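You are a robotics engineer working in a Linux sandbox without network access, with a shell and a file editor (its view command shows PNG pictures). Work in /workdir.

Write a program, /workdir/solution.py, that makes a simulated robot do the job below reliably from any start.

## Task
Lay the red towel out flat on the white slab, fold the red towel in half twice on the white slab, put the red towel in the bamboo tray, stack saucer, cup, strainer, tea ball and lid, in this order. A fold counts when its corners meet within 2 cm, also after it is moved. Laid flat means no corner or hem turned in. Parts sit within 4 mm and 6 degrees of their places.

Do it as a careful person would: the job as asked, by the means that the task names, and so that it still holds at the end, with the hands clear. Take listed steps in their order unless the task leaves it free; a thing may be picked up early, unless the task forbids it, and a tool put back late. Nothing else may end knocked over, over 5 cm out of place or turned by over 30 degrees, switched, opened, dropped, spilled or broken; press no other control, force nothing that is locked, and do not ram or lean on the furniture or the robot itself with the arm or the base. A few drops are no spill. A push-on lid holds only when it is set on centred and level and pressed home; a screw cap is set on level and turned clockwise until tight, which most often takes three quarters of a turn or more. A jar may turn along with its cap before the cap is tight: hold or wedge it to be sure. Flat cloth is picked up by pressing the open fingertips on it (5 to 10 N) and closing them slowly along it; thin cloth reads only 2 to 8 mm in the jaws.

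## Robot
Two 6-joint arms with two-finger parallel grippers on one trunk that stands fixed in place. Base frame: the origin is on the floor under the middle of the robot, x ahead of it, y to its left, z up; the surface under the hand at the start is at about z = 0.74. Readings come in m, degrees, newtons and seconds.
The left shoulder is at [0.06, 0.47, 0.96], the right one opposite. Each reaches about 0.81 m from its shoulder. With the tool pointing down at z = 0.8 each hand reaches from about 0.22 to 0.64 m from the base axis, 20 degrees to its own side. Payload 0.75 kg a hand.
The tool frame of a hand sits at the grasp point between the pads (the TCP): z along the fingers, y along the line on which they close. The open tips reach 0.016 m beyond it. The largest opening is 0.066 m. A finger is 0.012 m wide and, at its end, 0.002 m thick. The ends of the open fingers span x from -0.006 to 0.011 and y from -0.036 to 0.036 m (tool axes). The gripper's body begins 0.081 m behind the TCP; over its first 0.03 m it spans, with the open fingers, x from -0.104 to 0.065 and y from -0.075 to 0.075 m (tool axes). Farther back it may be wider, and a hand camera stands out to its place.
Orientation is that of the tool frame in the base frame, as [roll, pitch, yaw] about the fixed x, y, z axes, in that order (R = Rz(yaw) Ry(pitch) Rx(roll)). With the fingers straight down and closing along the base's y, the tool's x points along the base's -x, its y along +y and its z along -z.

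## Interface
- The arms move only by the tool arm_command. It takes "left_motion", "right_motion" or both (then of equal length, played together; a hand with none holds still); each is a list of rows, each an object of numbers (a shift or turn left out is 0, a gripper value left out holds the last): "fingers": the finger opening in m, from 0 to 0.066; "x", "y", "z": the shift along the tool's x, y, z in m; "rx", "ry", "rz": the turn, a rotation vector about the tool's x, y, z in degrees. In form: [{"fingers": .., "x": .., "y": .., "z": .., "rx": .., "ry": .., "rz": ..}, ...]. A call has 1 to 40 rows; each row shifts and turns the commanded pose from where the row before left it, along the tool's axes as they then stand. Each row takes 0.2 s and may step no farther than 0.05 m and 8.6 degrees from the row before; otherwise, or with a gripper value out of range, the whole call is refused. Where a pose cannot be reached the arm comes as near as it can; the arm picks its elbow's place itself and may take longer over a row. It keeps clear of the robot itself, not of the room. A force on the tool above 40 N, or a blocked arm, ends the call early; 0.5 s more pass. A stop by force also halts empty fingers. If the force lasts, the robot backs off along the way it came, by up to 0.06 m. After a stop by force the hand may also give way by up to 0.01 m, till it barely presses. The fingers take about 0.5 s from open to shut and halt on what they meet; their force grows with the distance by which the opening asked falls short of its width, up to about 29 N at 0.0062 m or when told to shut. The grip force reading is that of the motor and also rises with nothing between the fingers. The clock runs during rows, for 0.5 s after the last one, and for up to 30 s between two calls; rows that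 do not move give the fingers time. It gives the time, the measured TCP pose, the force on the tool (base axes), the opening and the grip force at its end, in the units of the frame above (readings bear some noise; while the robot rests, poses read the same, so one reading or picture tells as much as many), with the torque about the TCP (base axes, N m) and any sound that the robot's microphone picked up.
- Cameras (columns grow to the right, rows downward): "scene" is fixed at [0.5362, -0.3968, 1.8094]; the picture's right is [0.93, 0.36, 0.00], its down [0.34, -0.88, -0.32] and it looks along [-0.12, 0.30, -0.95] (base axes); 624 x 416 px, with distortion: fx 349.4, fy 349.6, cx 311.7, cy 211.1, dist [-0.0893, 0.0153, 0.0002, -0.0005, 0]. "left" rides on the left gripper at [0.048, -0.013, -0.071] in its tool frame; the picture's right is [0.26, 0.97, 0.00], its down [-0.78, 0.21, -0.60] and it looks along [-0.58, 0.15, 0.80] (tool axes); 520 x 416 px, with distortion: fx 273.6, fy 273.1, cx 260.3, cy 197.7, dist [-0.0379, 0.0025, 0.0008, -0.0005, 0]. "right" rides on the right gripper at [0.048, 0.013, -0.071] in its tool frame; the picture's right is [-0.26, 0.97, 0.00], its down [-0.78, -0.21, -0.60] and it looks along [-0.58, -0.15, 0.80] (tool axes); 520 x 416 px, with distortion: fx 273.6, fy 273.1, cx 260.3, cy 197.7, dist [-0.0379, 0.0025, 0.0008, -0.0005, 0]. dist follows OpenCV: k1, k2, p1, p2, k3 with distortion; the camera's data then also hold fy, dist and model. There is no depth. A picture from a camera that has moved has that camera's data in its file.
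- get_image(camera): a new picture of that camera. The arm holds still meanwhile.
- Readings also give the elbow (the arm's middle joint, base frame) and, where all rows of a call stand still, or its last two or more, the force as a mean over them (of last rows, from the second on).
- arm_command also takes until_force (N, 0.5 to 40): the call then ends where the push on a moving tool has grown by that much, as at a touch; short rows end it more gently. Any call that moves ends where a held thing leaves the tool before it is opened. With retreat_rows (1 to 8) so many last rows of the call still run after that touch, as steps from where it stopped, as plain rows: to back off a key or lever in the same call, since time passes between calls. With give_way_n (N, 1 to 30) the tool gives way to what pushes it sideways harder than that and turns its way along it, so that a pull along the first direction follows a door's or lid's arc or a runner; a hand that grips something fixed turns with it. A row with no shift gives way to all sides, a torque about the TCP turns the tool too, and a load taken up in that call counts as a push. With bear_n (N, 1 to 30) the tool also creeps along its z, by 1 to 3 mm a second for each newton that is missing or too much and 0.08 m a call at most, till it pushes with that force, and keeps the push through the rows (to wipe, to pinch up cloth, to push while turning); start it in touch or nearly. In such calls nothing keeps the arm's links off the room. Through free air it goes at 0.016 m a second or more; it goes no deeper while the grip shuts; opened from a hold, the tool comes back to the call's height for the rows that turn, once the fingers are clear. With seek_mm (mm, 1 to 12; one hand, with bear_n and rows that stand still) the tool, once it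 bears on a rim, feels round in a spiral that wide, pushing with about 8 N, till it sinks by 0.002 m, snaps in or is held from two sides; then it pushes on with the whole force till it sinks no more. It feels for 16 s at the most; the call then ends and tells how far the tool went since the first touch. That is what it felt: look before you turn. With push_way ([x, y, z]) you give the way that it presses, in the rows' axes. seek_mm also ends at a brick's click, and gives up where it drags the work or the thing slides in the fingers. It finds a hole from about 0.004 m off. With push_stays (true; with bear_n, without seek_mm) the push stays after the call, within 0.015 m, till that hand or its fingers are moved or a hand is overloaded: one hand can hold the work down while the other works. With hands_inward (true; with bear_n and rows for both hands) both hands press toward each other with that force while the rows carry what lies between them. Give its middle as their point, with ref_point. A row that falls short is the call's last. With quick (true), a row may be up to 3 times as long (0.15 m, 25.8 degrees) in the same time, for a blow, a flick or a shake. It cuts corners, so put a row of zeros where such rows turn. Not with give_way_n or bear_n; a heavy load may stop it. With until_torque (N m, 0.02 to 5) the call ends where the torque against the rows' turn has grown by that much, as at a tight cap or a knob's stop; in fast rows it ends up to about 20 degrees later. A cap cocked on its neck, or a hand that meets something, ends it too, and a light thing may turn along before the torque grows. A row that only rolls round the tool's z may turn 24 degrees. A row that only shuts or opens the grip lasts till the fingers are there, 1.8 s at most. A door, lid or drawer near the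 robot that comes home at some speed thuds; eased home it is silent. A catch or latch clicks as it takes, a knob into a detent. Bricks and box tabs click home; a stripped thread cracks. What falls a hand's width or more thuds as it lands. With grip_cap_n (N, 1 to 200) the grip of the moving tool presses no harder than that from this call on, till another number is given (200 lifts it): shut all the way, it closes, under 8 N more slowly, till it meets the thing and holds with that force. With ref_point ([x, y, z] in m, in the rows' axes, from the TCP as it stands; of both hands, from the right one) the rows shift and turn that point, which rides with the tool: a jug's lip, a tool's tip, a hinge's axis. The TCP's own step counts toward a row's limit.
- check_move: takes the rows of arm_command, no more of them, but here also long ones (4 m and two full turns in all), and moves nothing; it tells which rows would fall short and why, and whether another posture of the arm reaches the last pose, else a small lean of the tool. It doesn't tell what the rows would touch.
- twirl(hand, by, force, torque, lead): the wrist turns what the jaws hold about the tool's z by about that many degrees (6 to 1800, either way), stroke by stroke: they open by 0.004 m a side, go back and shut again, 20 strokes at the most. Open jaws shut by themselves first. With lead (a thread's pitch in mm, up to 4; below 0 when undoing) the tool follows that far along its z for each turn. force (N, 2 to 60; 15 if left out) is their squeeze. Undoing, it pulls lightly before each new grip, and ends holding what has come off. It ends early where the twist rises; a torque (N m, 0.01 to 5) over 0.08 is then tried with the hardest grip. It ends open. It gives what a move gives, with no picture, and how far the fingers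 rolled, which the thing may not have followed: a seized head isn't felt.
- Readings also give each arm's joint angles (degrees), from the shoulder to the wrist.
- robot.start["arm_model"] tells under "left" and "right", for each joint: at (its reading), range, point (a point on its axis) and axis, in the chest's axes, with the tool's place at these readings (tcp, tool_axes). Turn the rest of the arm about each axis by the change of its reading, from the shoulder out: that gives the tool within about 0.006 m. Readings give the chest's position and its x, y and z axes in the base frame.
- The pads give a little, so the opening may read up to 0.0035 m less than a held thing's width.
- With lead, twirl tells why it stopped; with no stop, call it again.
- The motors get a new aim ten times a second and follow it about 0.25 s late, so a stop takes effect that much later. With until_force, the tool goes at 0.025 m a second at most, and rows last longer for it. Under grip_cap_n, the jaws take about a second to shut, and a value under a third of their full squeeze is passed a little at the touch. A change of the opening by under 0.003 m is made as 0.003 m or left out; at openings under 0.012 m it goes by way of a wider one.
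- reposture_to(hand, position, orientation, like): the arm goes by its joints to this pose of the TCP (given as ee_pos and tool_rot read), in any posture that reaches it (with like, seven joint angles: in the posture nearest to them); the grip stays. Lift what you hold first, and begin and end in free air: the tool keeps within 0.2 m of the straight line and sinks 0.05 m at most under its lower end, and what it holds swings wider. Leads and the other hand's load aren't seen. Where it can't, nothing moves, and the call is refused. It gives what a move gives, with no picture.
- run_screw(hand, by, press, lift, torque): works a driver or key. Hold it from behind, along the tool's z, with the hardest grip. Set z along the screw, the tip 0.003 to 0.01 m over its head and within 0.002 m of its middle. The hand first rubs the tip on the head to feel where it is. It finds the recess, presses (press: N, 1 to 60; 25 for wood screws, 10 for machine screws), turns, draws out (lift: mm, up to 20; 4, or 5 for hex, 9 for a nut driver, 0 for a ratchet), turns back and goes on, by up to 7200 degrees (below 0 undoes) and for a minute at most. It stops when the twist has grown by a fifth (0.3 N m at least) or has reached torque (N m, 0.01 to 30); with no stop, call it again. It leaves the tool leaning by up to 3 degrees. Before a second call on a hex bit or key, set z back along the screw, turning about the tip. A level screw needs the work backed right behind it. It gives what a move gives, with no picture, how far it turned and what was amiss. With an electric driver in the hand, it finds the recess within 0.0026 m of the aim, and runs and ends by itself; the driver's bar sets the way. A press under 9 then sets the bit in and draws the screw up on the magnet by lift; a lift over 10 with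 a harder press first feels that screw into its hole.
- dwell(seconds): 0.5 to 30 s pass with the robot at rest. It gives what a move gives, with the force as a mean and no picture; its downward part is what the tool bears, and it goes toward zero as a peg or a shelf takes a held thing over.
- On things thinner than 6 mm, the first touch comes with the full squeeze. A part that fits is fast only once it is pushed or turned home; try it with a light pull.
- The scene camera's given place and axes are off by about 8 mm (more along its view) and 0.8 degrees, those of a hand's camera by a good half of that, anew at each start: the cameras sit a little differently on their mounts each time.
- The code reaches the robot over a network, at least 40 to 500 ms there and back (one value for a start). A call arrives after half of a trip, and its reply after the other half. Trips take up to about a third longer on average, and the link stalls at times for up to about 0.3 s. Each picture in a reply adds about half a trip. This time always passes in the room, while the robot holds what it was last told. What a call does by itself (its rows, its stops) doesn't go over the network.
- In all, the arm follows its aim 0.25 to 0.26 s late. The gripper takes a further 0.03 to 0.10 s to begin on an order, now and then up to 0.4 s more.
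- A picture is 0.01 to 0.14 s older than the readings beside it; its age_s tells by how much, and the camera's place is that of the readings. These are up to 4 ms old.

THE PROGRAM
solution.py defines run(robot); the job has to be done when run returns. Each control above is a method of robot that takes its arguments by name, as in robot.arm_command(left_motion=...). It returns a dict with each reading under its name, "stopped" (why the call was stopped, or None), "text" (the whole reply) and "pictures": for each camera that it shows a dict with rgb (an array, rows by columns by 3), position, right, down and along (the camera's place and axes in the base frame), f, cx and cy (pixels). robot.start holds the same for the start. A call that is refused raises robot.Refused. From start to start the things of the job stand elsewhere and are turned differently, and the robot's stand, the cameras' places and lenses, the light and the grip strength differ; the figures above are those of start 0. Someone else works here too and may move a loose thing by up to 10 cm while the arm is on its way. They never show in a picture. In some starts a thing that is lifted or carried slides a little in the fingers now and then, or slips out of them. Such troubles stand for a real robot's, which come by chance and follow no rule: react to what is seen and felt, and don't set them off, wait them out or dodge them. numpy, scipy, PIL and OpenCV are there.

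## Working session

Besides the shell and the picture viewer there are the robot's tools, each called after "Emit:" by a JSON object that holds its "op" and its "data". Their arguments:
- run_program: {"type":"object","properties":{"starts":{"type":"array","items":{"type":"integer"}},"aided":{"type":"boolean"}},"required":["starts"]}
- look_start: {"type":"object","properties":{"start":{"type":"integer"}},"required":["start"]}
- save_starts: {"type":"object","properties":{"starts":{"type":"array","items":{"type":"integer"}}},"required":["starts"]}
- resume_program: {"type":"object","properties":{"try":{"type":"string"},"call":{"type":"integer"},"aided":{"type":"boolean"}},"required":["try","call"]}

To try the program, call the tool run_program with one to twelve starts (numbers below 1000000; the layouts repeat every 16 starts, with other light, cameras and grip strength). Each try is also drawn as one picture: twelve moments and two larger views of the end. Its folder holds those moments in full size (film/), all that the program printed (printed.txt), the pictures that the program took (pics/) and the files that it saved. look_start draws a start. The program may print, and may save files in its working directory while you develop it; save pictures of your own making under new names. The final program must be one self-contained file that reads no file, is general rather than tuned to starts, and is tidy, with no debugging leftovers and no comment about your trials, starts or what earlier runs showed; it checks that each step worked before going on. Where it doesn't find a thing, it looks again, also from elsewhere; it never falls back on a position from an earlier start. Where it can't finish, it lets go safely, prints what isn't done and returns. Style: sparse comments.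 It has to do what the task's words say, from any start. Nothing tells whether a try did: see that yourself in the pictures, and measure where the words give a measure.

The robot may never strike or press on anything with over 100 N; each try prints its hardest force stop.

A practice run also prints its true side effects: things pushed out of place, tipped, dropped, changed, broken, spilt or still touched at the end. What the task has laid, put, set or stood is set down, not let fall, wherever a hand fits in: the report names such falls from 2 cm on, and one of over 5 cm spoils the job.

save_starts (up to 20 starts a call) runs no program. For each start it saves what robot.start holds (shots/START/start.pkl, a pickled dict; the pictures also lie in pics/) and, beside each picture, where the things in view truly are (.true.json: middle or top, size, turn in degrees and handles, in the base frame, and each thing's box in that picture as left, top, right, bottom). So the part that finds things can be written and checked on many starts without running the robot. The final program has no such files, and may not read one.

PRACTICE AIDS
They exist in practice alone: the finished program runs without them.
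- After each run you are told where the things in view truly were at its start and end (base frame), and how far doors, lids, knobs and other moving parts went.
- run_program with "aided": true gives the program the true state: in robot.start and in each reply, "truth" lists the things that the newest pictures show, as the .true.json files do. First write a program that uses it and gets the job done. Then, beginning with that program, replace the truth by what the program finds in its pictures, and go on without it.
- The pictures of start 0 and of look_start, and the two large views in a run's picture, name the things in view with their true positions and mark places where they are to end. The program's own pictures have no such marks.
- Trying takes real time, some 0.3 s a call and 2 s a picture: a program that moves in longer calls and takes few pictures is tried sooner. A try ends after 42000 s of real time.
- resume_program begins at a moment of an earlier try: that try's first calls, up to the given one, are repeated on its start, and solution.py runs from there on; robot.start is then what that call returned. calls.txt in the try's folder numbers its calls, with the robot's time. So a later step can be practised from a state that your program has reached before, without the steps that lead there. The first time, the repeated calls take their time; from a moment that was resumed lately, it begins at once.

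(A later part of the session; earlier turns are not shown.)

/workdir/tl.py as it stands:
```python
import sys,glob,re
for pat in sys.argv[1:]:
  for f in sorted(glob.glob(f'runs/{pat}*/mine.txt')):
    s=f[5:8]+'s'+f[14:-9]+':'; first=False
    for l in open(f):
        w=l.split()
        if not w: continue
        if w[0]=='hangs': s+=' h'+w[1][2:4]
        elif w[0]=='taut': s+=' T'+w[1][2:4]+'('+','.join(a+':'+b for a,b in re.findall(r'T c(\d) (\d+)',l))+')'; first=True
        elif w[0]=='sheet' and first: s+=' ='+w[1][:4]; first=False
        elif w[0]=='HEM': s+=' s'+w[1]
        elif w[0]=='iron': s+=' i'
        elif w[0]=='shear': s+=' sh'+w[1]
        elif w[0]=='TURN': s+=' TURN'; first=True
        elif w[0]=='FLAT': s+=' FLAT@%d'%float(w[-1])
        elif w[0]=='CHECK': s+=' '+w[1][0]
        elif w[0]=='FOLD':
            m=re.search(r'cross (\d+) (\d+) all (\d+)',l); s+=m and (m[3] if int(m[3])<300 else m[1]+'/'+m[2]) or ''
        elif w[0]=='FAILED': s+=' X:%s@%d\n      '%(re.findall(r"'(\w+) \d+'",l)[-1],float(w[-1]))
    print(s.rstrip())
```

Emit:
{"op": "run_program", "data": {"starts": [108,116,117,118,119,120,121,122,123,125,126,127], "aided": true}}

```text
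start 108: the program ran to its end; ended at 883 s after 421 calls; force stops 0; side effects: none; picture: runs/181_start108/film.png
truly, at the start (base frame, m): red towel middle [0.618, 0.201, 0.761], its own corners [[0.659, 0.314, 0.742], [0.565, 0.208, 0.742], [0.622, 0.094, 0.741], [0.7, 0.2, 0.741]], 23% lying open; white slab top [0.448, 0.08, 0.74], turned -90.0 degrees; towel tray top [0.447, -0.323, 0.746], turned -94.0 degrees; green saucer middle [0.302, 0.358, 0.757], turned 30.0 degrees; green tea cup middle [0.543, 0.446, 0.783], turned 84.0 degrees; tea strainer middle [0.41, 0.458, 0.771], turned 114.0 degrees; pressed tea ball middle [0.546, 0.358, 0.762], turned -81.0 degrees; green cup lid middle [0.697, 0.316, 0.756], turned -29.0 degrees; tea board middle [0.427, 0.386, 0.747], turned -80.0 degrees; bamboo tray middle [0.447, -0.323, 0.751], turned -94.0 degrees
truly, at the end (base frame, m): red towel middle [0.437, -0.323, 0.749], its own corners [[0.352, -0.25, 0.748], [0.352, -0.248, 0.761], [0.358, -0.248, 0.765], [0.358, -0.245, 0.747]], 26% lying open; white slab top [0.448, 0.08, 0.74], turned -90.0 degrees; towel tray top [0.454, -0.326, 0.746], turned -97.0 degrees; green saucer middle [0.302, 0.358, 0.757], turned 30.0 degrees; green tea cup middle [0.543, 0.446, 0.783], turned 84.0 degrees; tea strainer middle [0.41, 0.458, 0.771], turned 114.0 degrees; pressed tea ball middle [0.546, 0.358, 0.762], turned -81.0 degrees; green cup lid middle [0.697, 0.316, 0.756], turned -29.0 degrees; tea board middle [0.427, 0.386, 0.747], turned -80.0 degrees; bamboo tray middle [0.454, -0.326, 0.751], turned -97.0 degrees
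RESULT t=879 pairs 13 18 cross 8 7 all 18 [[-105, 65, 8], [-105, 67, 21], [-99, 68, 25], [-99, 71, 7]]

start 116: the program ran to its end; ended at 722 s after 374 calls; force stops 0; side effects: none; picture: runs/181_start116/film.png
truly, at the start (base frame, m): red towel middle [0.569, 0.129, 0.764], its own corners [[0.626, 0.22, 0.741], [0.519, 0.126, 0.741], [0.514, 0.022, 0.741], [0.688, 0.154, 0.741]], 22% lying open; white slab top [0.448, 0.03, 0.74], turned -90.0 degrees; towel tray top [0.438, -0.257, 0.746], turned -76.0 degrees; green saucer middle [0.302, 0.361, 0.757], turned 94.0 degrees; green tea cup middle [0.408, 0.405, 0.783], turned -88.0 degrees; tea strainer middle [0.439, 0.311, 0.771], turned -88.0 degrees; pressed tea ball middle [0.526, 0.315, 0.762], turned -89.0 degrees; green cup lid middle [0.678, 0.369, 0.756], turned -109.0 degrees; tea board middle [0.412, 0.358, 0.747], turned -88.0 degrees; bamboo tray middle [0.438, -0.257, 0.751], turned -76.0 degrees
truly, at the end (base frame, m): red towel middle [0.421, -0.261, 0.749], its own corners [[0.325, -0.208, 0.747], [0.328, -0.209, 0.761], [0.321, -0.207, 0.762], [0.319, -0.21, 0.748]], 27% lying open; white slab top [0.448, 0.03, 0.74], turned -90.0 degrees; towel tray top [0.438, -0.262, 0.746], turned -77.0 degrees; green saucer middle [0.302, 0.361, 0.757], turned 94.0 degrees; green tea cup middle [0.408, 0.405, 0.783], turned -88.0 degrees; tea strainer middle [0.439, 0.311, 0.771], turned -88.0 degrees; pressed tea ball middle [0.526, 0.315, 0.762], turned -89.0 degrees; green cup lid middle [0.678, 0.369, 0.756], turned -109.0 degrees; tea board middle [0.412, 0.358, 0.747], turned -88.0 degrees; bamboo tray middle [0.438, -0.262, 0.751], turned -77.0 degrees
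RESULT t=718 pairs 14 14 cross 6 7 all 16 [[-97, 79, 7], [-95, 78, 21], [-101, 81, 22], [-104, 79, 8]]

start 117: the program ran to its end; ended at 1612 s after 892 calls; force stops 0; side effects: none; picture: runs/181_start117/film.png
truly, at the start (base frame, m): red towel middle [0.585, 0.047, 0.761], its own corners [[0.565, 0.155, 0.741], [0.541, 0.019, 0.742], [0.63, -0.052, 0.741], [0.652, 0.103, 0.741]], 20% lying open; white slab top [0.498, -0.02, 0.74], turned -90.0 degrees; towel tray top [0.433, -0.326, 0.746], turned -94.0 degrees; green saucer middle [0.365, 0.244, 0.757], turned 48.0 degrees; green tea cup middle [0.52, 0.365, 0.783], turned -104.0 degrees; tea strainer middle [0.504, 0.241, 0.771], turned 36.0 degrees; pressed tea ball middle [0.596, 0.276, 0.762], turned -91.0 degrees; green cup lid middle [0.645, 0.346, 0.763], turned -104.0 degrees; tea board middle [0.484, 0.323, 0.747], turned -90.0 degrees; bamboo tray middle [0.433, -0.326, 0.751], turned -94.0 degrees
truly, at the end (base frame, m): red towel middle [0.42, -0.061, 0.742], its own corners [[0.605, -0.004, 0.743], [0.306, -0.22, 0.743], [0.304, -0.224, 0.741], [0.609, -0.003, 0.741]], 49% lying open; white slab top [0.498, -0.02, 0.74], turned -90.0 degrees; towel tray top [0.434, -0.33, 0.746], turned -95.0 degrees; green saucer middle [0.365, 0.244, 0.757], turned 48.0 degrees; green tea cup middle [0.52, 0.365, 0.783], turned -104.0 degrees; tea strainer middle [0.504, 0.241, 0.771], turned 36.0 degrees; pressed tea ball middle [0.596, 0.276, 0.762], turned -91.0 degrees; green cup lid middle [0.645, 0.346, 0.763], turned -104.0 degrees; bamboo tray middle [0.434, -0.33, 0.751], turned -95.0 degrees; tea board middle [0.484, 0.323, 0.747], turned -90.0 degrees
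Not done: folding the towel into the tray (it did not come out neatly folded).
RESULT t=1609 pairs 369 377 cross 5 5 all 377 [[146, 338, 3], [-137, 101, 3], [-138, 97, 1], [150, 340, 1]]

start 118: the program ran to its end; ended at 201 s after 175 calls; force stops 0; side effects: none; picture: runs/181_start118/film.png
truly, at the start (base frame, m): red towel middle [0.565, 0.076, 0.762], its own corners [[0.61, 0.183, 0.741], [0.508, 0.082, 0.742], [0.561, -0.024, 0.741], [0.677, 0.101, 0.749]], 19% lying open; towel tray top [0.459, -0.415, 0.746], turned -82.0 degrees; green saucer middle [0.325, 0.243, 0.757], turned 113.0 degrees; green tea cup middle [0.451, 0.369, 0.783], turned -90.0 degrees; tea strainer middle [0.469, 0.25, 0.771], turned -160.0 degrees; pressed tea ball middle [0.565, 0.274, 0.762], turned -92.0 degrees; green cup lid middle [0.586, 0.392, 0.766], turned -164.0 degrees; tea board middle [0.453, 0.322, 0.747], turned -90.0 degrees; bamboo tray middle [0.459, -0.415, 0.751], turned -82.0 degrees
truly, at the end (base frame, m): red towel middle [0.565, 0.076, 0.762], its own corners [[0.61, 0.183, 0.741], [0.508, 0.082, 0.742], [0.561, -0.024, 0.741], [0.677, 0.101, 0.749]], 19% lying open; white slab top [0.498, -0.02, 0.74], turned -90.0 degrees; towel tray top [0.455, -0.417, 0.746], turned -85.0 degrees; green saucer middle [0.325, 0.243, 0.757], turned 113.0 degrees; green tea cup middle [0.451, 0.369, 0.783], turned -90.0 degrees; tea strainer middle [0.469, 0.25, 0.771], turned -160.0 degrees; pressed tea ball middle [0.565, 0.274, 0.762], turned -92.0 degrees; green cup lid middle [0.586, 0.392, 0.766], turned -164.0 degrees; bamboo tray middle [0.455, -0.417, 0.751], turned -85.0 degrees; tea board middle [0.453, 0.322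, 0.747], turned -90.0 degrees
Not done: folding the towel into the tray (it did not come out neatly folded).
Not done: putting the tray back ('NoneType' object is not subscriptable).

start 119: the program ran to its end; ended at 919 s after 516 calls; force stops 0; side effects: none; picture: runs/181_start119/film.png
truly, at the start (base frame, m): red towel middle [0.567, 0.102, 0.761], its own corners [[0.609, 0.216, 0.742], [0.519, 0.11, 0.741], [0.555, -0.01, 0.741], [0.668, 0.121, 0.741]], 25% lying open; white slab top [0.448, 0.03, 0.74], turned -90.0 degrees; towel tray top [0.386, -0.348, 0.746], turned -88.0 degrees; green saucer middle [0.681, 0.282, 0.747], turned -93.0 degrees; green tea cup middle [0.311, 0.442, 0.783], turned 166.0 degrees; tea strainer middle [0.433, 0.316, 0.771], turned 85.0 degrees; pressed tea ball middle [0.51, 0.318, 0.762], turned -92.0 degrees; green cup lid middle [0.565, 0.407, 0.762], turned -7.0 degrees; tea board middle [0.399, 0.367, 0.747], turned -91.0 degrees; bamboo tray middle [0.386, -0.348, 0.751], turned -88.0 degrees
truly, at the end (base frame, m): red towel middle [0.372, -0.362, 0.749], its own corners [[0.273, -0.304, 0.753], [0.276, -0.306, 0.748], [0.276, -0.307, 0.749], [0.271, -0.304, 0.751]], 26% lying open; white slab top [0.448, 0.03, 0.74], turned -90.0 degrees; towel tray top [0.391, -0.348, 0.746], turned -90.0 degrees; green saucer middle [0.681, 0.282, 0.747], turned -93.0 degrees; green tea cup middle [0.311, 0.442, 0.783], turned 166.0 degrees; tea strainer middle [0.433, 0.316, 0.771], turned 85.0 degrees; pressed tea ball middle [0.51, 0.318, 0.762], turned -92.0 degrees; green cup lid middle [0.565, 0.407, 0.762], turned -7.0 degrees; tea board middle [0.399, 0.367, 0.747], turned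 -91.0 degrees; bamboo tray middle [0.391, -0.348, 0.751], turned -90.0 degrees
RESULT t=917 pairs 6 6 cross 3 1 all 6 [[-114, 49, 13], [-111, 47, 8], [-111, 46, 9], [-116, 49, 11]]

start 120: the program ran to its end; ended at 1171 s after 617 calls; force stops 0; side effects: none; picture: runs/181_start120/film.png
truly, at the start (base frame, m): red towel middle [0.578, 0.054, 0.761], its own corners [[0.61, 0.162, 0.741], [0.527, 0.043, 0.741], [0.551, -0.066, 0.741], [0.642, 0.111, 0.741]], 19% lying open; white slab top [0.498, -0.07, 0.74], turned -90.0 degrees; towel tray top [0.456, -0.425, 0.746], turned -86.0 degrees; green saucer middle [0.426, 0.22, 0.757], turned -86.0 degrees; green tea cup middle [0.51, 0.302, 0.783], turned -86.0 degrees; tea strainer middle [0.544, 0.209, 0.771], turned -86.0 degrees; pressed tea ball middle [0.631, 0.216, 0.762], turned -87.0 degrees; green cup lid middle [0.612, 0.305, 0.766], turned -86.0 degrees; bamboo tray middle [0.456, -0.425, 0.751], turned -86.0 degrees
truly, at the end (base frame, m): red towel middle [0.45, -0.09, 0.747], its own corners [[0.554, -0.242, 0.741], [0.562, 0.049, 0.755], [0.406, 0.089, 0.744], [0.46, -0.258, 0.745]], 52% lying open; white slab top [0.498, -0.07, 0.74], turned -90.0 degrees; towel tray top [0.459, -0.428, 0.746], turned -88.0 degrees; green saucer middle [0.426, 0.22, 0.757], turned -86.0 degrees; green tea cup middle [0.51, 0.302, 0.783], turned -86.0 degrees; tea strainer middle [0.544, 0.209, 0.771], turned -86.0 degrees; pressed tea ball middle [0.631, 0.216, 0.762], turned -87.0 degrees; green cup lid middle [0.612, 0.305, 0.766], turned -86.0 degrees; bamboo tray middle [0.459, -0.428, 0.751], turned -88.0 degrees
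Not done: folding the towel into the tray (it did not come out neatly folded).
RESULT t=1169 pairs 291 351 cross 95 161 all 363 [[107, 180, 1], [132, 470, 15], [-22, 518, 4], [12, 169, 5]]

start 121: the program ran to its end; ended at 1077 s after 582 calls; force stops 0; side effects: none; picture: runs/181_start121/film.png
truly, at the start (base frame, m): red towel middle [0.563, 0.052, 0.76], its own corners [[0.603, 0.163, 0.741], [0.512, 0.047, 0.741], [0.54, -0.07, 0.741], [0.663, 0.089, 0.741]], 22% lying open; white slab top [0.448, -0.02, 0.74], turned -90.0 degrees; towel tray top [0.435, -0.298, 0.746], turned -84.0 degrees; green saucer middle [0.303, 0.278, 0.757], turned -137.0 degrees; green tea cup middle [0.668, 0.216, 0.773], turned -141.0 degrees; tea strainer middle [0.464, 0.261, 0.771], turned 169.0 degrees; pressed tea ball middle [0.53, 0.27, 0.762], turned -87.0 degrees; green cup lid middle [0.551, 0.356, 0.766], turned -88.0 degrees; tea board middle [0.415, 0.309, 0.747], turned -86.0 degrees; bamboo tray middle [0.435, -0.298, 0.751], turned -84.0 degrees
truly, at the end (base frame, m): red towel middle [0.42, -0.307, 0.75], its own corners [[0.323, -0.247, 0.749], [0.319, -0.253, 0.759], [0.324, -0.254, 0.759], [0.325, -0.248, 0.747]], 26% lying open; white slab top [0.448, -0.02, 0.74], turned -90.0 degrees; towel tray top [0.44, -0.304, 0.746], turned -87.0 degrees; green saucer middle [0.303, 0.278, 0.757], turned -137.0 degrees; green tea cup middle [0.668, 0.216, 0.773], turned -141.0 degrees; tea strainer middle [0.464, 0.261, 0.771], turned 169.0 degrees; pressed tea ball middle [0.53, 0.27, 0.762], turned -87.0 degrees; green cup lid middle [0.551, 0.356, 0.766], turned -88.0 degrees; tea board middle [0.415, 0.309, 0.747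], turned -86.0 degrees; bamboo tray middle [0.44, -0.304, 0.751], turned -87.0 degrees
RESULT t=1074 pairs 12 13 cross 3 5 all 14 [[-107, 64, 9], [-112, 58, 19], [-107, 57, 19], [-105, 62, 7]]

start 122: the program ran to its end; ended at 110 s after 90 calls; force stops 0; side effects: none; picture: runs/181_start122/film.png
truly, at the start (base frame, m): red towel middle [0.554, 0.105, 0.76], its own corners [[0.548, 0.225, 0.74], [0.489, 0.09, 0.741], [0.607, 0.009, 0.741], [0.583, 0.228, 0.741]], 27% lying open; white slab top [0.448, -0.02, 0.74], turned -90.0 degrees; towel tray top [0.421, -0.305, 0.746], turned -81.0 degrees; green saucer middle [0.315, 0.262, 0.758], turned -87.0 degrees; green tea cup middle [0.4, 0.342, 0.783], turned -87.0 degrees; tea strainer middle [0.49, 0.325, 0.772], turned -34.0 degrees; pressed tea ball middle [0.52, 0.254, 0.763], turned -97.0 degrees; green cup lid middle [0.747, 0.298, 0.756], turned -51.0 degrees; tea board middle [0.405, 0.295, 0.748], turned -87.0 degrees; bamboo tray middle [0.421, -0.305, 0.751], turned -81.0 degrees
truly, at the end (base frame, m): red towel middle [0.554, 0.105, 0.76], its own corners [[0.548, 0.225, 0.74], [0.489, 0.09, 0.741], [0.607, 0.009, 0.741], [0.583, 0.228, 0.741]], 27% lying open; white slab top [0.448, -0.02, 0.74], turned -90.0 degrees; towel tray top [0.421, -0.305, 0.746], turned -81.0 degrees; green saucer middle [0.315, 0.262, 0.758], turned -87.0 degrees; green tea cup middle [0.4, 0.342, 0.783], turned -87.0 degrees; tea strainer middle [0.49, 0.325, 0.772], turned -34.0 degrees; pressed tea ball middle [0.52, 0.254, 0.763], turned -97.0 degrees; green cup lid middle [0.747, 0.298, 0.756], turned -51.0 degrees; tea board middle [0.405, 0.295, 0.748], turned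 -87.0 degrees; bamboo tray middle [0.421, -0.305, 0.751], turned -81.0 degrees
Not done: finding the slab, and with it the whole job (the cameras could not be matched to the slab).

start 123: the program ran to its end; ended at 1580 s after 898 calls; force stops 0; side effects: none; picture: runs/181_start123/film.png
truly, at the start (base frame, m): red towel middle [0.598, 0.093, 0.761], its own corners [[0.636, 0.204, 0.742], [0.543, 0.086, 0.741], [0.574, -0.04, 0.741], [0.655, 0.157, 0.741]], 24% lying open; white slab top [0.498, 0.03, 0.74], turned -90.0 degrees; towel tray top [0.462, -0.335, 0.746], turned -120.0 degrees; green saucer middle [0.381, 0.341, 0.757], turned -93.0 degrees; green tea cup middle [0.542, 0.432, 0.783], turned -154.0 degrees; tea strainer middle [0.497, 0.316, 0.771], turned -93.0 degrees; pressed tea ball middle [0.584, 0.312, 0.762], turned -94.0 degrees; green cup lid middle [0.676, 0.446, 0.756], turned -137.0 degrees; tea board middle [0.474, 0.365, 0.747], turned -93.0 degrees; bamboo tray middle [0.462, -0.335, 0.751], turned -120.0 degrees
truly, at the end (base frame, m): red towel middle [0.436, -0.343, 0.75], its own corners [[0.389, -0.245, 0.751], [0.388, -0.246, 0.762], [0.378, -0.246, 0.768], [0.374, -0.256, 0.764]], 27% lying open; white slab top [0.498, 0.03, 0.74], turned -90.0 degrees; towel tray top [0.466, -0.345, 0.746], turned -121.0 degrees; green saucer middle [0.381, 0.341, 0.757], turned -93.0 degrees; green tea cup middle [0.542, 0.432, 0.783], turned -154.0 degrees; tea strainer middle [0.497, 0.316, 0.771], turned -93.0 degrees; pressed tea ball middle [0.584, 0.312, 0.762], turned -94.0 degrees; green cup lid middle [0.676, 0.446, 0.756], turned -137.0 degrees; tea board middle [0.474, 0.365, 0.747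], turned -93.0 degrees; bamboo tray middle [0.466, -0.345, 0.751], turned -121.0 degrees
Not done: folding the towel into the tray (it did not come out neatly folded).
RESULT t=1578 pairs 11 11 cross 23 12 all 23 [[-112, 46, 11], [-113, 44, 22], [-121, 39, 28], [-120, 29, 24]]

start 125: the program ran to its end; ended at 904 s after 504 calls; force stops 0; side effects: none; picture: runs/181_start125/film.png
truly, at the start (base frame, m): red towel middle [0.619, 0.116, 0.763], its own corners [[0.619, 0.231, 0.741], [0.567, 0.093, 0.742], [0.647, 0.005, 0.741], [0.64, 0.203, 0.741]], 22% lying open; white slab top [0.498, 0.03, 0.74], turned -90.0 degrees; towel tray top [0.5, -0.37, 0.746], turned -73.0 degrees; green saucer middle [0.343, 0.299, 0.757], turned 68.0 degrees; green tea cup middle [0.471, 0.422, 0.783], turned -90.0 degrees; tea strainer middle [0.498, 0.327, 0.771], turned -90.0 degrees; pressed tea ball middle [0.585, 0.327, 0.762], turned -91.0 degrees; green cup lid middle [0.692, 0.299, 0.756], turned 114.0 degrees; tea board middle [0.473, 0.375, 0.747], turned -90.0 degrees; bamboo tray middle [0.5, -0.37, 0.751], turned -73.0 degrees
truly, at the end (base frame, m): red towel middle [0.482, -0.385, 0.75], its own corners [[0.377, -0.353, 0.748], [0.371, -0.346, 0.748], [0.373, -0.344, 0.761], [0.378, -0.348, 0.747]], 27% lying open; white slab top [0.498, 0.03, 0.74], turned -90.0 degrees; towel tray top [0.504, -0.373, 0.746], turned -75.0 degrees; green saucer middle [0.343, 0.299, 0.757], turned 68.0 degrees; green tea cup middle [0.471, 0.422, 0.783], turned -90.0 degrees; tea strainer middle [0.498, 0.327, 0.771], turned -90.0 degrees; pressed tea ball middle [0.585, 0.327, 0.762], turned -91.0 degrees; green cup lid middle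 [0.692, 0.299, 0.756], turned 114.0 degrees; tea board middle [0.473, 0.375, 0.747], turned -90.0 degrees; bamboo tray middle [0.504, -0.373, 0.751], turned -75.0 degrees
RESULT t=902 pairs 9 15 cross 5 13 all 16 [[-118, 52, 8], [-121, 61, 8], [-119, 62, 21], [-115, 57, 7]]

start 126: the program ran to its end; ended at 1547 s after 789 calls; force stops 0; side effects: none; picture: runs/181_start126/film.png
truly, at the start (base frame, m): red towel middle [0.556, 0.089, 0.761], its own corners [[0.548, 0.211, 0.742], [0.506, 0.069, 0.741], [0.584, -0.026, 0.741], [0.62, 0.194, 0.741]], 25% lying open; white slab top [0.448, -0.02, 0.74], turned -90.0 degrees; towel tray top [0.449, -0.399, 0.746], turned -77.0 degrees; green saucer middle [0.31, 0.285, 0.757], turned -88.0 degrees; green tea cup middle [0.424, 0.307, 0.783], turned -13.0 degrees; tea strainer middle [0.705, 0.229, 0.761], turned 41.0 degrees; pressed tea ball middle [0.515, 0.273, 0.762], turned -89.0 degrees; green cup lid middle [0.534, 0.367, 0.766], turned 127.0 degrees; tea board middle [0.401, 0.316, 0.747], turned -88.0 degrees; bamboo tray middle [0.449, -0.399, 0.751], turned -77.0 degrees
truly, at the end (base frame, m): red towel middle [0.442, -0.403, 0.75], its own corners [[0.344, -0.351, 0.755], [0.339, -0.356, 0.748], [0.338, -0.358, 0.749], [0.338, -0.357, 0.751]], 26% lying open; white slab top [0.448, -0.02, 0.74], turned -90.0 degrees; towel tray top [0.454, -0.398, 0.746], turned -80.0 degrees; green saucer middle [0.31, 0.285, 0.757], turned -88.0 degrees; green tea cup middle [0.424, 0.307, 0.783], turned -13.0 degrees; tea strainer middle [0.705, 0.229, 0.761], turned 41.0 degrees; pressed tea ball middle [0.515, 0.273, 0.762], turned -89.0 degrees; green cup lid middle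 [0.534, 0.367, 0.766], turned 127.0 degrees; bamboo tray middle [0.454, -0.398, 0.751], turned -80.0 degrees; tea board middle [0.401, 0.316, 0.747], turned -88.0 degrees
RESULT t=1545 pairs 10 2 cross 9 2 all 11 [[-95, 69, 15], [-101, 65, 8], [-103, 64, 9], [-102, 65, 11]]

start 127: the program ran to its end; ended at 1256 s after 689 calls; force stops 0; side effects: none; picture: runs/181_start127/film.png
truly, at the start (base frame, m): red towel middle [0.603, 0.144, 0.762], its own corners [[0.613, 0.263, 0.742], [0.553, 0.135, 0.741], [0.634, 0.024, 0.741], [0.643, 0.227, 0.741]], 22% lying open; white slab top [0.498, 0.03, 0.74], turned -90.0 degrees; towel tray top [0.483, -0.364, 0.746], turned -106.0 degrees; green saucer middle [0.391, 0.292, 0.757], turned 84.0 degrees; green tea cup middle [0.355, 0.416, 0.783], turned -65.0 degrees; tea strainer middle [0.501, 0.321, 0.771], turned -92.0 degrees; pressed tea ball middle [0.588, 0.318, 0.762], turned -94.0 degrees; green cup lid middle [0.616, 0.409, 0.766], turned 90.0 degrees; tea board middle [0.478, 0.37, 0.747], turned -92.0 degrees; bamboo tray middle [0.483, -0.364, 0.751], turned -106.0 degrees
truly, at the end (base frame, m): red towel middle [0.382, -0.05, 0.746], its own corners [[0.4, 0.073, 0.741], [0.379, 0.079, 0.751], [0.489, 0.005, 0.751], [0.496, -0.016, 0.741]], 32% lying open; white slab top [0.498, 0.03, 0.74], turned -90.0 degrees; towel tray top [0.486, -0.369, 0.746], turned -108.0 degrees; green saucer middle [0.391, 0.292, 0.757], turned 84.0 degrees; green tea cup middle [0.355, 0.416, 0.783], turned -65.0 degrees; tea strainer middle [0.501, 0.321, 0.771], turned -92.0 degrees; pressed tea ball middle [0.588, 0.318, 0.762], turned -94.0 degrees; green cup lid middle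 [0.616, 0.409, 0.766], turned 90.0 degrees; tea board middle [0.478, 0.37, 0.747], turned -92.0 degrees; bamboo tray middle [0.486, -0.369, 0.751], turned -108.0 degrees
Not done: folding the towel into the tray (it did not come out neatly folded).
RESULT t=1254 pairs 24 24 cross 131 133 all 151 [[-210, 395, 1], [-231, 394, 11], [-105, 355, 11], [-92, 337, 1]]
```

```bash
cd /workdir; python3 tl.py 181 | cut -c1-420
```

```text
181s108: h45 T41(2:7,0:26) T29(2:7,3:18) =0.89 s1 s4 s4 s5 s1 s0 TURN =0.90 s6 i s1 i s2 i i sh4(2) sh-0(-0) sh-2(-2) FLAT@583 T8/7 T22 T18
181s116: h45 T42(2:11,0:10) T31(2:11,3:16) =0.98 s1 i i i sh-5(5) s1 i s2 i i sh-2(5) FLAT@348 T5/9 T18 T16
181s117: h39 T43(0:28,2:18) T30(3:24,2:18) =0.79 s6 s1 s3 s4 TURN =0.85 s6 s2 s2 s0 TURN =0.90 s6 s1 s3 TURN =0.82 s6 s2 i i i i sh5(3) sh-3(-4) FLAT@742 T4/6 X:take_middle@991
       TURN =0.90 s6 s2 i s1 i i sh-5(0) s3 i i sh-6(-3) FLAT@1329 T5/4 X:take_middle@1585
       X:put_towel_away@1587
181s118: X:mine@59
       X:mine@66
       X:mine@72
       X:mine@78
       X:mine@85
       X:mine@91
       X:mine@97
       X:mine@104
       X:mine@110
       X:mine@117
       X:mine@123
       X:mine@129
       X:mine@136
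       X:mine@142
       X:mine@148
       X:mine@155
       X:put_towel_away@157
       X:mine@182
       X:mine@188
       X:mine@195
181s119: h45 T43(0:27,2:18) T29(3:26,2:18) =0.94 s1 s2 s3 TURN =0.86 s6 s6 s2 i i i i sh-1(-0) FLAT@374 F54/8 X:folded@400
       TURN =0.92 s6 s0 i i sh1(2) sh0(0) sh-1(-1) FLAT@637 T5/7 T15 T7
181s120: h44 T42(0:24,2:14) T33(0:24,1:19) =0.81 s6 s0 TURN =0.88 s6 s1 i i i i sh7(6) sh-1(0) sh-1(0) FLAT@423 T3/5 F22 X:folded@615
       h42 T40(2:17,0:54) X:draw@690
       =0.36 h22 h44 T37(1:4,3:12) h42 T36(1:35,3:11) h40 T36(1:36,3:1) h39 T36(1:14,3:1) h45 T40(1:14,3:20) T32(2:27,3:19) =0.66 s6 X:flatten@1142
       X:put_towel_away@1144
181s121: h45 T43(0:29,2:16) T34(3:26,2:16) =0.89 s6 s1 s3 TURN =0.84 s6 s6 s2 i i i i sh-3(-4) FLAT@407 T5/3 F33 X:folded@570
       h44 T36(1:27,3:44) h40 T38(1:27,3:33) h40 T42(1:25,3:33) T32(1:24,0:20) =0.93 s1 i i sh-4(-4) FLAT@871 T2/5 T25 T14
181s122: X:calibrate@24
       X:calibrate@50
       X:calibrate@77
       X:calibrate@104
181s123: h41 T43(0:31,2:28) T34(3:23,2:21) =0.82 s6 s2 i i i sh-4(-2) FLAT@274 T8/4 T22 F11 X:folded@529
       h41 T33(2:21,0:51) h35 T32(2:21,3:20) h31 h43 T43(2:29,0:20) T30(2:28,3:23) =0.76 s6 s2 i i i s2 i i i TURN =0.91 s6 s1 s2 s3 TURN =0.82 s6 s1 i i sh-4(-4) FLAT@1285 T5/9 T26 F22 X:folded@1553
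       X:put_towel_away@1556
181s125: h25 h40 T36(2:41,3:21) h39 T36(2:21,0:14) h41 T35(2:22,0:14) h43 T43(2:23,0:22) T32(1:3,0:22) =0.93 s2 s2 i s2 i s1 i i sh6(4) sh3(1) sh0(-1) FLAT@581 T11/10 T41 T17
181s126: h45 T42(0:30,2:24) T30(3:26,2:23) =0.86 s6 s2 s3 TURN =0.85 s6 s2 s2 i i i i sh3(1) sh-4(-4) FLAT@475 T3/6 X:take_middle@748
       h38 X:send@875
       h34 T33(0:32,2:80) h45 T43(0:30,2:29) T33(3:27,2:29) =0.77 s6 s2 s4 s3 i i sh2(3) sh-2(0) FLAT@1288 T4/3 T16 T10
181s127: h22 h45 T43(2:26,0:30) T21(2:24,1:27) =0.56 X:flatten@204
       h45 T38(2:26,0:14) h44 T41(2:27,0:45) T33(2:27,3:2) =0.96 s1 i i sh-8(-7) sh-5(-5) FLAT@486 T23/7 X:take_middle@749
       TURN =0.88 s6 s1 i s2 i i sh2(0) sh-2(-3) FLAT@1021 T6/12 F151 X:folded@1227
       X:put_towel_away@1230
```

```bash
cd /workdir; ls; ls src; wc -l src/*.py; cat mk.sh; cat final.py
```

```text
__pycache__
after.py
an1.py
an2.py
an3.py
an4.py
an5.py
an6.py
an7.py
an8.py
bl.py
bl2.py
bl3.py
both.py
callat.py
cat2.py
chain.py
corners.pkl
corners.py
crop.py
cz.py
d1.py
d2.py
d3.py
dog.txt
dry.py
ears.py
ed.py
f1.py
f2.sh
final.py
first.py
first2.py
firsts.py
fz.py
g.py
hg.py
hp.py
hq.py
hs.py
hs2.py
hv.py
hz.py
ir.py
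k1.py
k2.py
lay.py
lib.py
mk.sh
mont.py
moved.py
off.py
old
p2.py
p3.py
p3.sh
p4.py
p5.py
p6.py
p7.py
p8.py
p9.py
packets.pkl
peaks.pkl
pick.py
pics
pin.py
pv.py
q1.py
q10.py
q11.py
q2.py
q3.py
q4.py
q5.py
q6.py
q7.py
q8.py
q9.py
raw.py
rq.py
runs
sc.py
sh.py
shots
solution.py
src
start0
sum.py
sum.sh
sw.py
t1.py
t10.py
t11.py
t12.py
t13.py
t14.py
t15.py
t16.py
t17.py
t2.py
t3.py
t4.py
t5.py
t6.py
t7.py
t8.py
t9.py
tl.py
tu.py
tv.py
v
variant.txt
wid.py
z.py
zh.py
zs.py
zz.py
base.py
calib.py
cam.py
cloth.py
dev.py
e1.py
e10.py
e11.py
e12.py
e13.py
e14.py
e15.py
e16.py
e17.py
e18.py
e19.py
e2.py
e20.py
e21.py
e22.py
e23.py
e24.py
e25.py
e26.py
e27.py
e28.py
e29.py
e3.py
e30.py
e31.py
e32.py
e33.py
e34.py
e35.py
e36.py
e4.py
e40.py
e41.py
e42.py
e43.py
e44.py
e45.py
e46.py
e47.py
e48.py
e49.py
e5.py
e50.py
e51.py
e52.py
e53.py
e54.py
e55.py
e56.py
e57.py
e58.py
e59.py
e6.py
e60.py
e61.py
e62.py
e63.py
e64.py
e7.py
e8.py
e9.py
flat.py
fold.py
fold_old.py
main.py
parts.py
ridge.py
tea.py
tea_roll.py
towel.py
tray.py
x.py
   306 src/base.py
   118 src/calib.py
   120 src/cam.py
   163 src/cloth.py
   173 src/dev.py
    28 src/e1.py
    28 src/e10.py
    29 src/e11.py
    33 src/e12.py
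    15 src/e13.py
    29 src/e14.py
    27 src/e15.py
    30 src/e16.py
    32 src/e17.py
    23 src/e18.py
    20 src/e19.py
    53 src/e2.py
    17 src/e20.py
    15 src/e21.py
    38 src/e22.py
    29 src/e23.py
    23 src/e24.py
    11 src/e25.py
    31 src/e26.py
    21 src/e27.py
    13 src/e28.py
    16 src/e29.py
    17 src/e3.py
    23 src/e30.py
    23 src/e31.py
    16 src/e32.py
    36 src/e33.py
    14 src/e34.py
     4 src/e35.py
    26 src/e36.py
    18 src/e4.py
     7 src/e40.py
    10 src/e41.py
    24 src/e42.py
    17 src/e43.py
    37 src/e44.py
    15 src/e45.py
     7 src/e46.py
    26 src/e47.py
    38 src/e48.py
     7 src/e49.py
    44 src/e5.py
    21 src/e50.py
    28 src/e51.py
    31 src/e52.py
    34 src/e53.py
     8 src/e54.py
    25 src/e55.py
    46 src/e56.py
    13 src/e57.py
    23 src/e58.py
     9 src/e59.py
    53 src/e6.py
     9 src/e60.py
    18 src/e61.py
    20 src/e62.py
    10 src/e63.py
     9 src/e64.py
    22 src/e7.py
    35 src/e8.py
     8 src/e9.py
   402 src/flat.py
    92 src/fold.py
   173 src/fold_old.py
    57 src/main.py
   181 src/parts.py
   150 src/ridge.py
   313 src/tea.py
   311 src/tea_roll.py
   159 src/towel.py
    74 src/tray.py
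    73 src/x.py
  4257 total
#!/bin/bash
cd /workdir; f=""; for n in "$@"; do f="$f src/$n.py"; done; cat $f > solution.py; python3 -m py_compile solution.py && date
import re,ast,sys
names='base cam calib cloth towel ridge flat tray fold parts tea main'.split()
s=''.join(open(f'/workdir/src/{n}.py').read() for n in names)
s='\n'.join(l for l in s.split('\n') if not l.rstrip().endswith('#D'))
s=re.sub(r'\n{4,}','\n\n\n',s).rstrip()+'\n'
out=sys.argv[1] if len(sys.argv)>1 else '/workdir/solution.py'
open(out,'w').write(s)
t=ast.parse(s)
words=re.findall(r'[A-Za-z_]\w*',s)
import collections,builtins; C=collections.Counter(words)
for n in ast.walk(t):
    if isinstance(n,(ast.FunctionDef,ast.ClassDef)) and C[n.name]<2: print('unused def',n.name)
    if isinstance(n,ast.Attribute) and isinstance(n.ctx,ast.Store) and not any(isinstance(m,ast.Attribute) and isinstance(m.ctx,ast.Load) and m.attr==n.attr for m in ast.walk(t)): print('unused attr',n.attr,n.lineno)
glob=set(dir(builtins))
for n in t.body:
    if isinstance(n,(ast.FunctionDef,ast.ClassDef)): glob.add(n.name)
    elif isinstance(n,(ast.Import,ast.ImportFrom)):
        for a in n.names:
            glob.add(a.asname or a.name)
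            if C[a.asname or a.name]<2: print('unused import',a.name)
    else:
        for m in ast.walk(n):
            if isinstance(m,ast.Name) and isinstance(m.ctx,ast.Store):
                glob.add(m.id)
                if C[m.id]<2: print('unused global',m.id)
def funcs(b):
    for n in b:
        if isinstance(n,ast.FunctionDef): yield n
        elif isinstance(n,ast.ClassDef): yield from funcs(n.body)
for f in funcs(t.body):
    st={m.id for m in ast.walk(f) if isinstance(m,ast.Name) and isinstance(m.ctx,ast.Store)}|{a.arg for m in ast.walk(f) if isinstance(m,ast.arguments) for a in m.args+m.kwonlyargs+[x for x in (m.vararg,m.kwarg) if x]}|{m.name for m in ast.walk(f) if isinstance(m,ast.FunctionDef) and m is not f}|{m.name for m in ast.walk(f) if isinstance(m,ast.ExceptHandler) and m.name}
    ld={m.id for m in ast.walk(f) if isinstance(m,ast.Name) and isinstance(m.ctx,ast.Load)}
    for x in ld-st-glob: print('UNDEFINED',x,'in',f.name)
    for x in st-ld-{'_','self'}: print('unused local',x,'in',f.name)
print(len(s.split('\n')),'lines; longest',max(map(len,s.split('\n'))),'; prints:',[l.strip()[:60] for l in s.split('\n') if 'print(' in l])
```

```bash
cd /workdir; cat src/calib.py
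```

```text
def robust_fit(misses, z, scale, rounds=2):
    """Gauss-Newton on misses(z) with outliers played down; z is in units of its prior spread."""
    for _ in range(rounds):
        r = misses(z)
        J = np.array([(misses(z + 1e-3 * e) - r) / 1e-3 for e in np.eye(len(z))]).T
        w = 1 / (scale ** 2 + r ** 2)
        z = z - np.linalg.solve(J.T @ (J * w[:, None]) + np.eye(len(z)), J.T @ (w * r) + z)
    return z


def some(indices, most):
    return indices[np.linspace(0, len(indices) - 1, min(len(indices), most)).astype(int)]


def finger_lines():
    """Outline of the open fingers' ends in tool axes, as the hand camera sees it."""
    lines = [((14.0, 14.7, -14.0), (7.9, 1.9, 16.0)), ((8.35, 0, 15.8), (-2.2, 0, 15.9)), ((-2.2, 0, 15.9), (-11.9, 2.7, -14.0))]
    return [[(np.array(p) / 1000 + [0, OPEN / 2, 0]) * [1, side, 1] for p in line[::side]] for side in (-1, 1) for line in lines]


def calibrate(rig, scene, shots):
    """Fits joint offsets, camera mounts and the slab's place to the slab's edges and the fingers' outline."""
    found = find_slab(scene, rig.table)
    if found is None:
        raise Trouble('the white slab was not found')
    arm = np.r_[0.015, 0.008, 0.008, 0.035, 0.02, 0.05, [0.007] * 3, [0.006] * 3, 0.3, [0.003] * 3]
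    prior = np.r_[0.03, 0.03, 0.03, 0.01, 0.0005, 0.0005, [0.01] * 3, [0.015] * 3, 0.3, arm, arm]
    own = {rig.left: slice(13, 29), rig.right: slice(29, 45)}
    mounts, outlines = {}, {}
    for h in rig.hands:
        view, q = next((v, q) for v, q in shots if v.hand is h)
        _, _, tcp, R = h.links(q)
        mounts[h] = (R.T @ (view.p - tcp), R.T @ view.R)
        backdrop = np.max([v.rgb.max(2) for v, _ in shots if v.hand is h], 0).astype(np.float32)
        points, normals = edge_points(cv2.GaussianBlur(backdrop, (0, 0), 1.0), 15)
        outlines[h] = (view, view.sights(points), -normals)
    sources = [(v, q, (v, v.sights(e[0]), e[1])) for v, q in [(scene, None)] + shots for e in [slab_edges(v)]]

    def mount(x, h):
        return mounts[h][0] + x[own[h]][6:9], turned(x[own[h]][9:12]) @ mounts[h][1]

    def corners(x):
        return rectangle(found[0] + x[:2], found[1] + x[2], SLAB + x[4:6], rig.table + x[3])

    def cases(x):
        """Camera place and axes, the edge shift of its optics, the lines it sees and its edge points."""
        c = corners(x)
        sides = list(zip(c, np.roll(c, -1, 0)))
        for view, q, edges in sources:
            if q is None:
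                yield view.p + x[6:9], turned(x[9:12]) @ view.R, x[12], sides, edges
            else:
                y, (p, R) = x[own[view.hand]], mount(x, view.hand)
                _, _, tcp, Rt = view.hand.links(q + y[:6])
                yield tcp + y[13:] + Rt @ p, Rt @ R, y[12], sides, edges
        for h in rig.hands:
            yield *mount(x, h), 0.0, FINGER, outlines[h]

    z = np.zeros(len(prior))
    for gate, scale in ((45, 10), (25, 5), (12, 2), (5, 1), (2.5, 0.6), (1.5, 0.5)):
        picks = []
        for k, (p, R, _, lines, (view, sights, normals)) in enumerate(cases(z * prior)):
            picks.append([])
            for j, (a, b) in enumerate(lines):
                miss, normal = off_line(p, R, sights, a, b)
                rays = sights @ R.T
                across = np.cross(rays, np.cross(b - a, a - p))
                along = (across @ (p - a)) / (across @ (b - a) + 1e-12)
                fits = np.nonzero((np.abs(miss) * view.f < gate) & (normals @ normal > 0.95) & (along > 0.04) & (along < 0.96))[0]
                if len(fits) >= 8 and (k < len(sources) or gate < 20):
                    picks[-1].append((j, sights[some(fits, 20 if k < len(sources) else 8)]))

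        def misses(z):
            return np.concatenate([off_line(p, R, sights, *lines[j])[0] * edges[0].f - shift
                                   for (p, R, shift, lines, edges), pick in zip(cases(z * prior), picks) for j, sights in pick])

        z = robust_fit(misses, z, scale)
    x, left = z * prior, misses(z)
    for h in rig.hands:
        seen = sum(len(pick) for (v, _, _), pick in zip(sources, picks) if v.hand is h)
        if seen < 10 or np.median(np.abs(left)) > 0.5:
            raise Trouble('the cameras could not be matched to the slab')
    for h in rig.hands:
        h.offset, h.shift, h.mount = x[own[h]][:6], x[own[h]][13:], mount(x, h)
    for h in (None, *rig.hands):
        rig.white[h] = np.median(np.concatenate([slab_edges(v)[2] for v, _, _ in sources if v.hand is h]), 0)
    for h in rig.hands:
        backdrop = np.max([v.rgb.max(2) for v, _ in shots if v.hand is h], 0)
        dark = backdrop < max(0.5 * rig.white[h].max(), 2 * np.percentile(backdrop, 8))
        parts = ndimage.label(dark)[0]
        h.fingers = ndimage.binary_dilation(ndimage.binary_fill_holes(np.isin(parts, parts[-1]) & dark), iterations=4)
    rig.scene = (scene.p + x[6:9], turned(x[9:12]) @ scene.R)
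    scene.p, scene.R = rig.scene
    rig.slab, rig.slab_yaw = corners(x).mean(0), found[1] + x[2]
    rig.table = rig.slab[2]
    rig.report = (x, left, [len(p) for p in picks]) #D


FINGER = finger_lines()
SURVEY = [(0.26, 0.22, 1.08, -20, 0), (0.52, 0.24, 1.02, -125, 0), (0.33, 0.17, 0.93, -45, 0),
          (0.36, 0.30, 1.03, -50, -18), (0.42, 0.15, 1.0, -80, 25), (0.27, 0.20, 1.0, 15, 0)]


def park(rig, hands=None):
    goals = {h: ([0.27, 0.5 * h.side, 1.03], tool(0), OPEN) for h in hands or rig.hands}
    if any(np.linalg.norm(h.tip - goal[0]) > 0.03 for h, goal in goals.items()):
        rig.go(goals)


def survey(rig):
    park(rig)
    scene, shots = rig.look(), []
    for x, y, z, yaw, tilt in SURVEY:
        rig.go({h: ([x, y * h.side, z], tool(yaw * h.side, tilt)) for h in rig.hands}, rest=1)
        shots += [(rig.look(h), h.q) for h in rig.hands]
    calibrate(rig, scene, shots)
```

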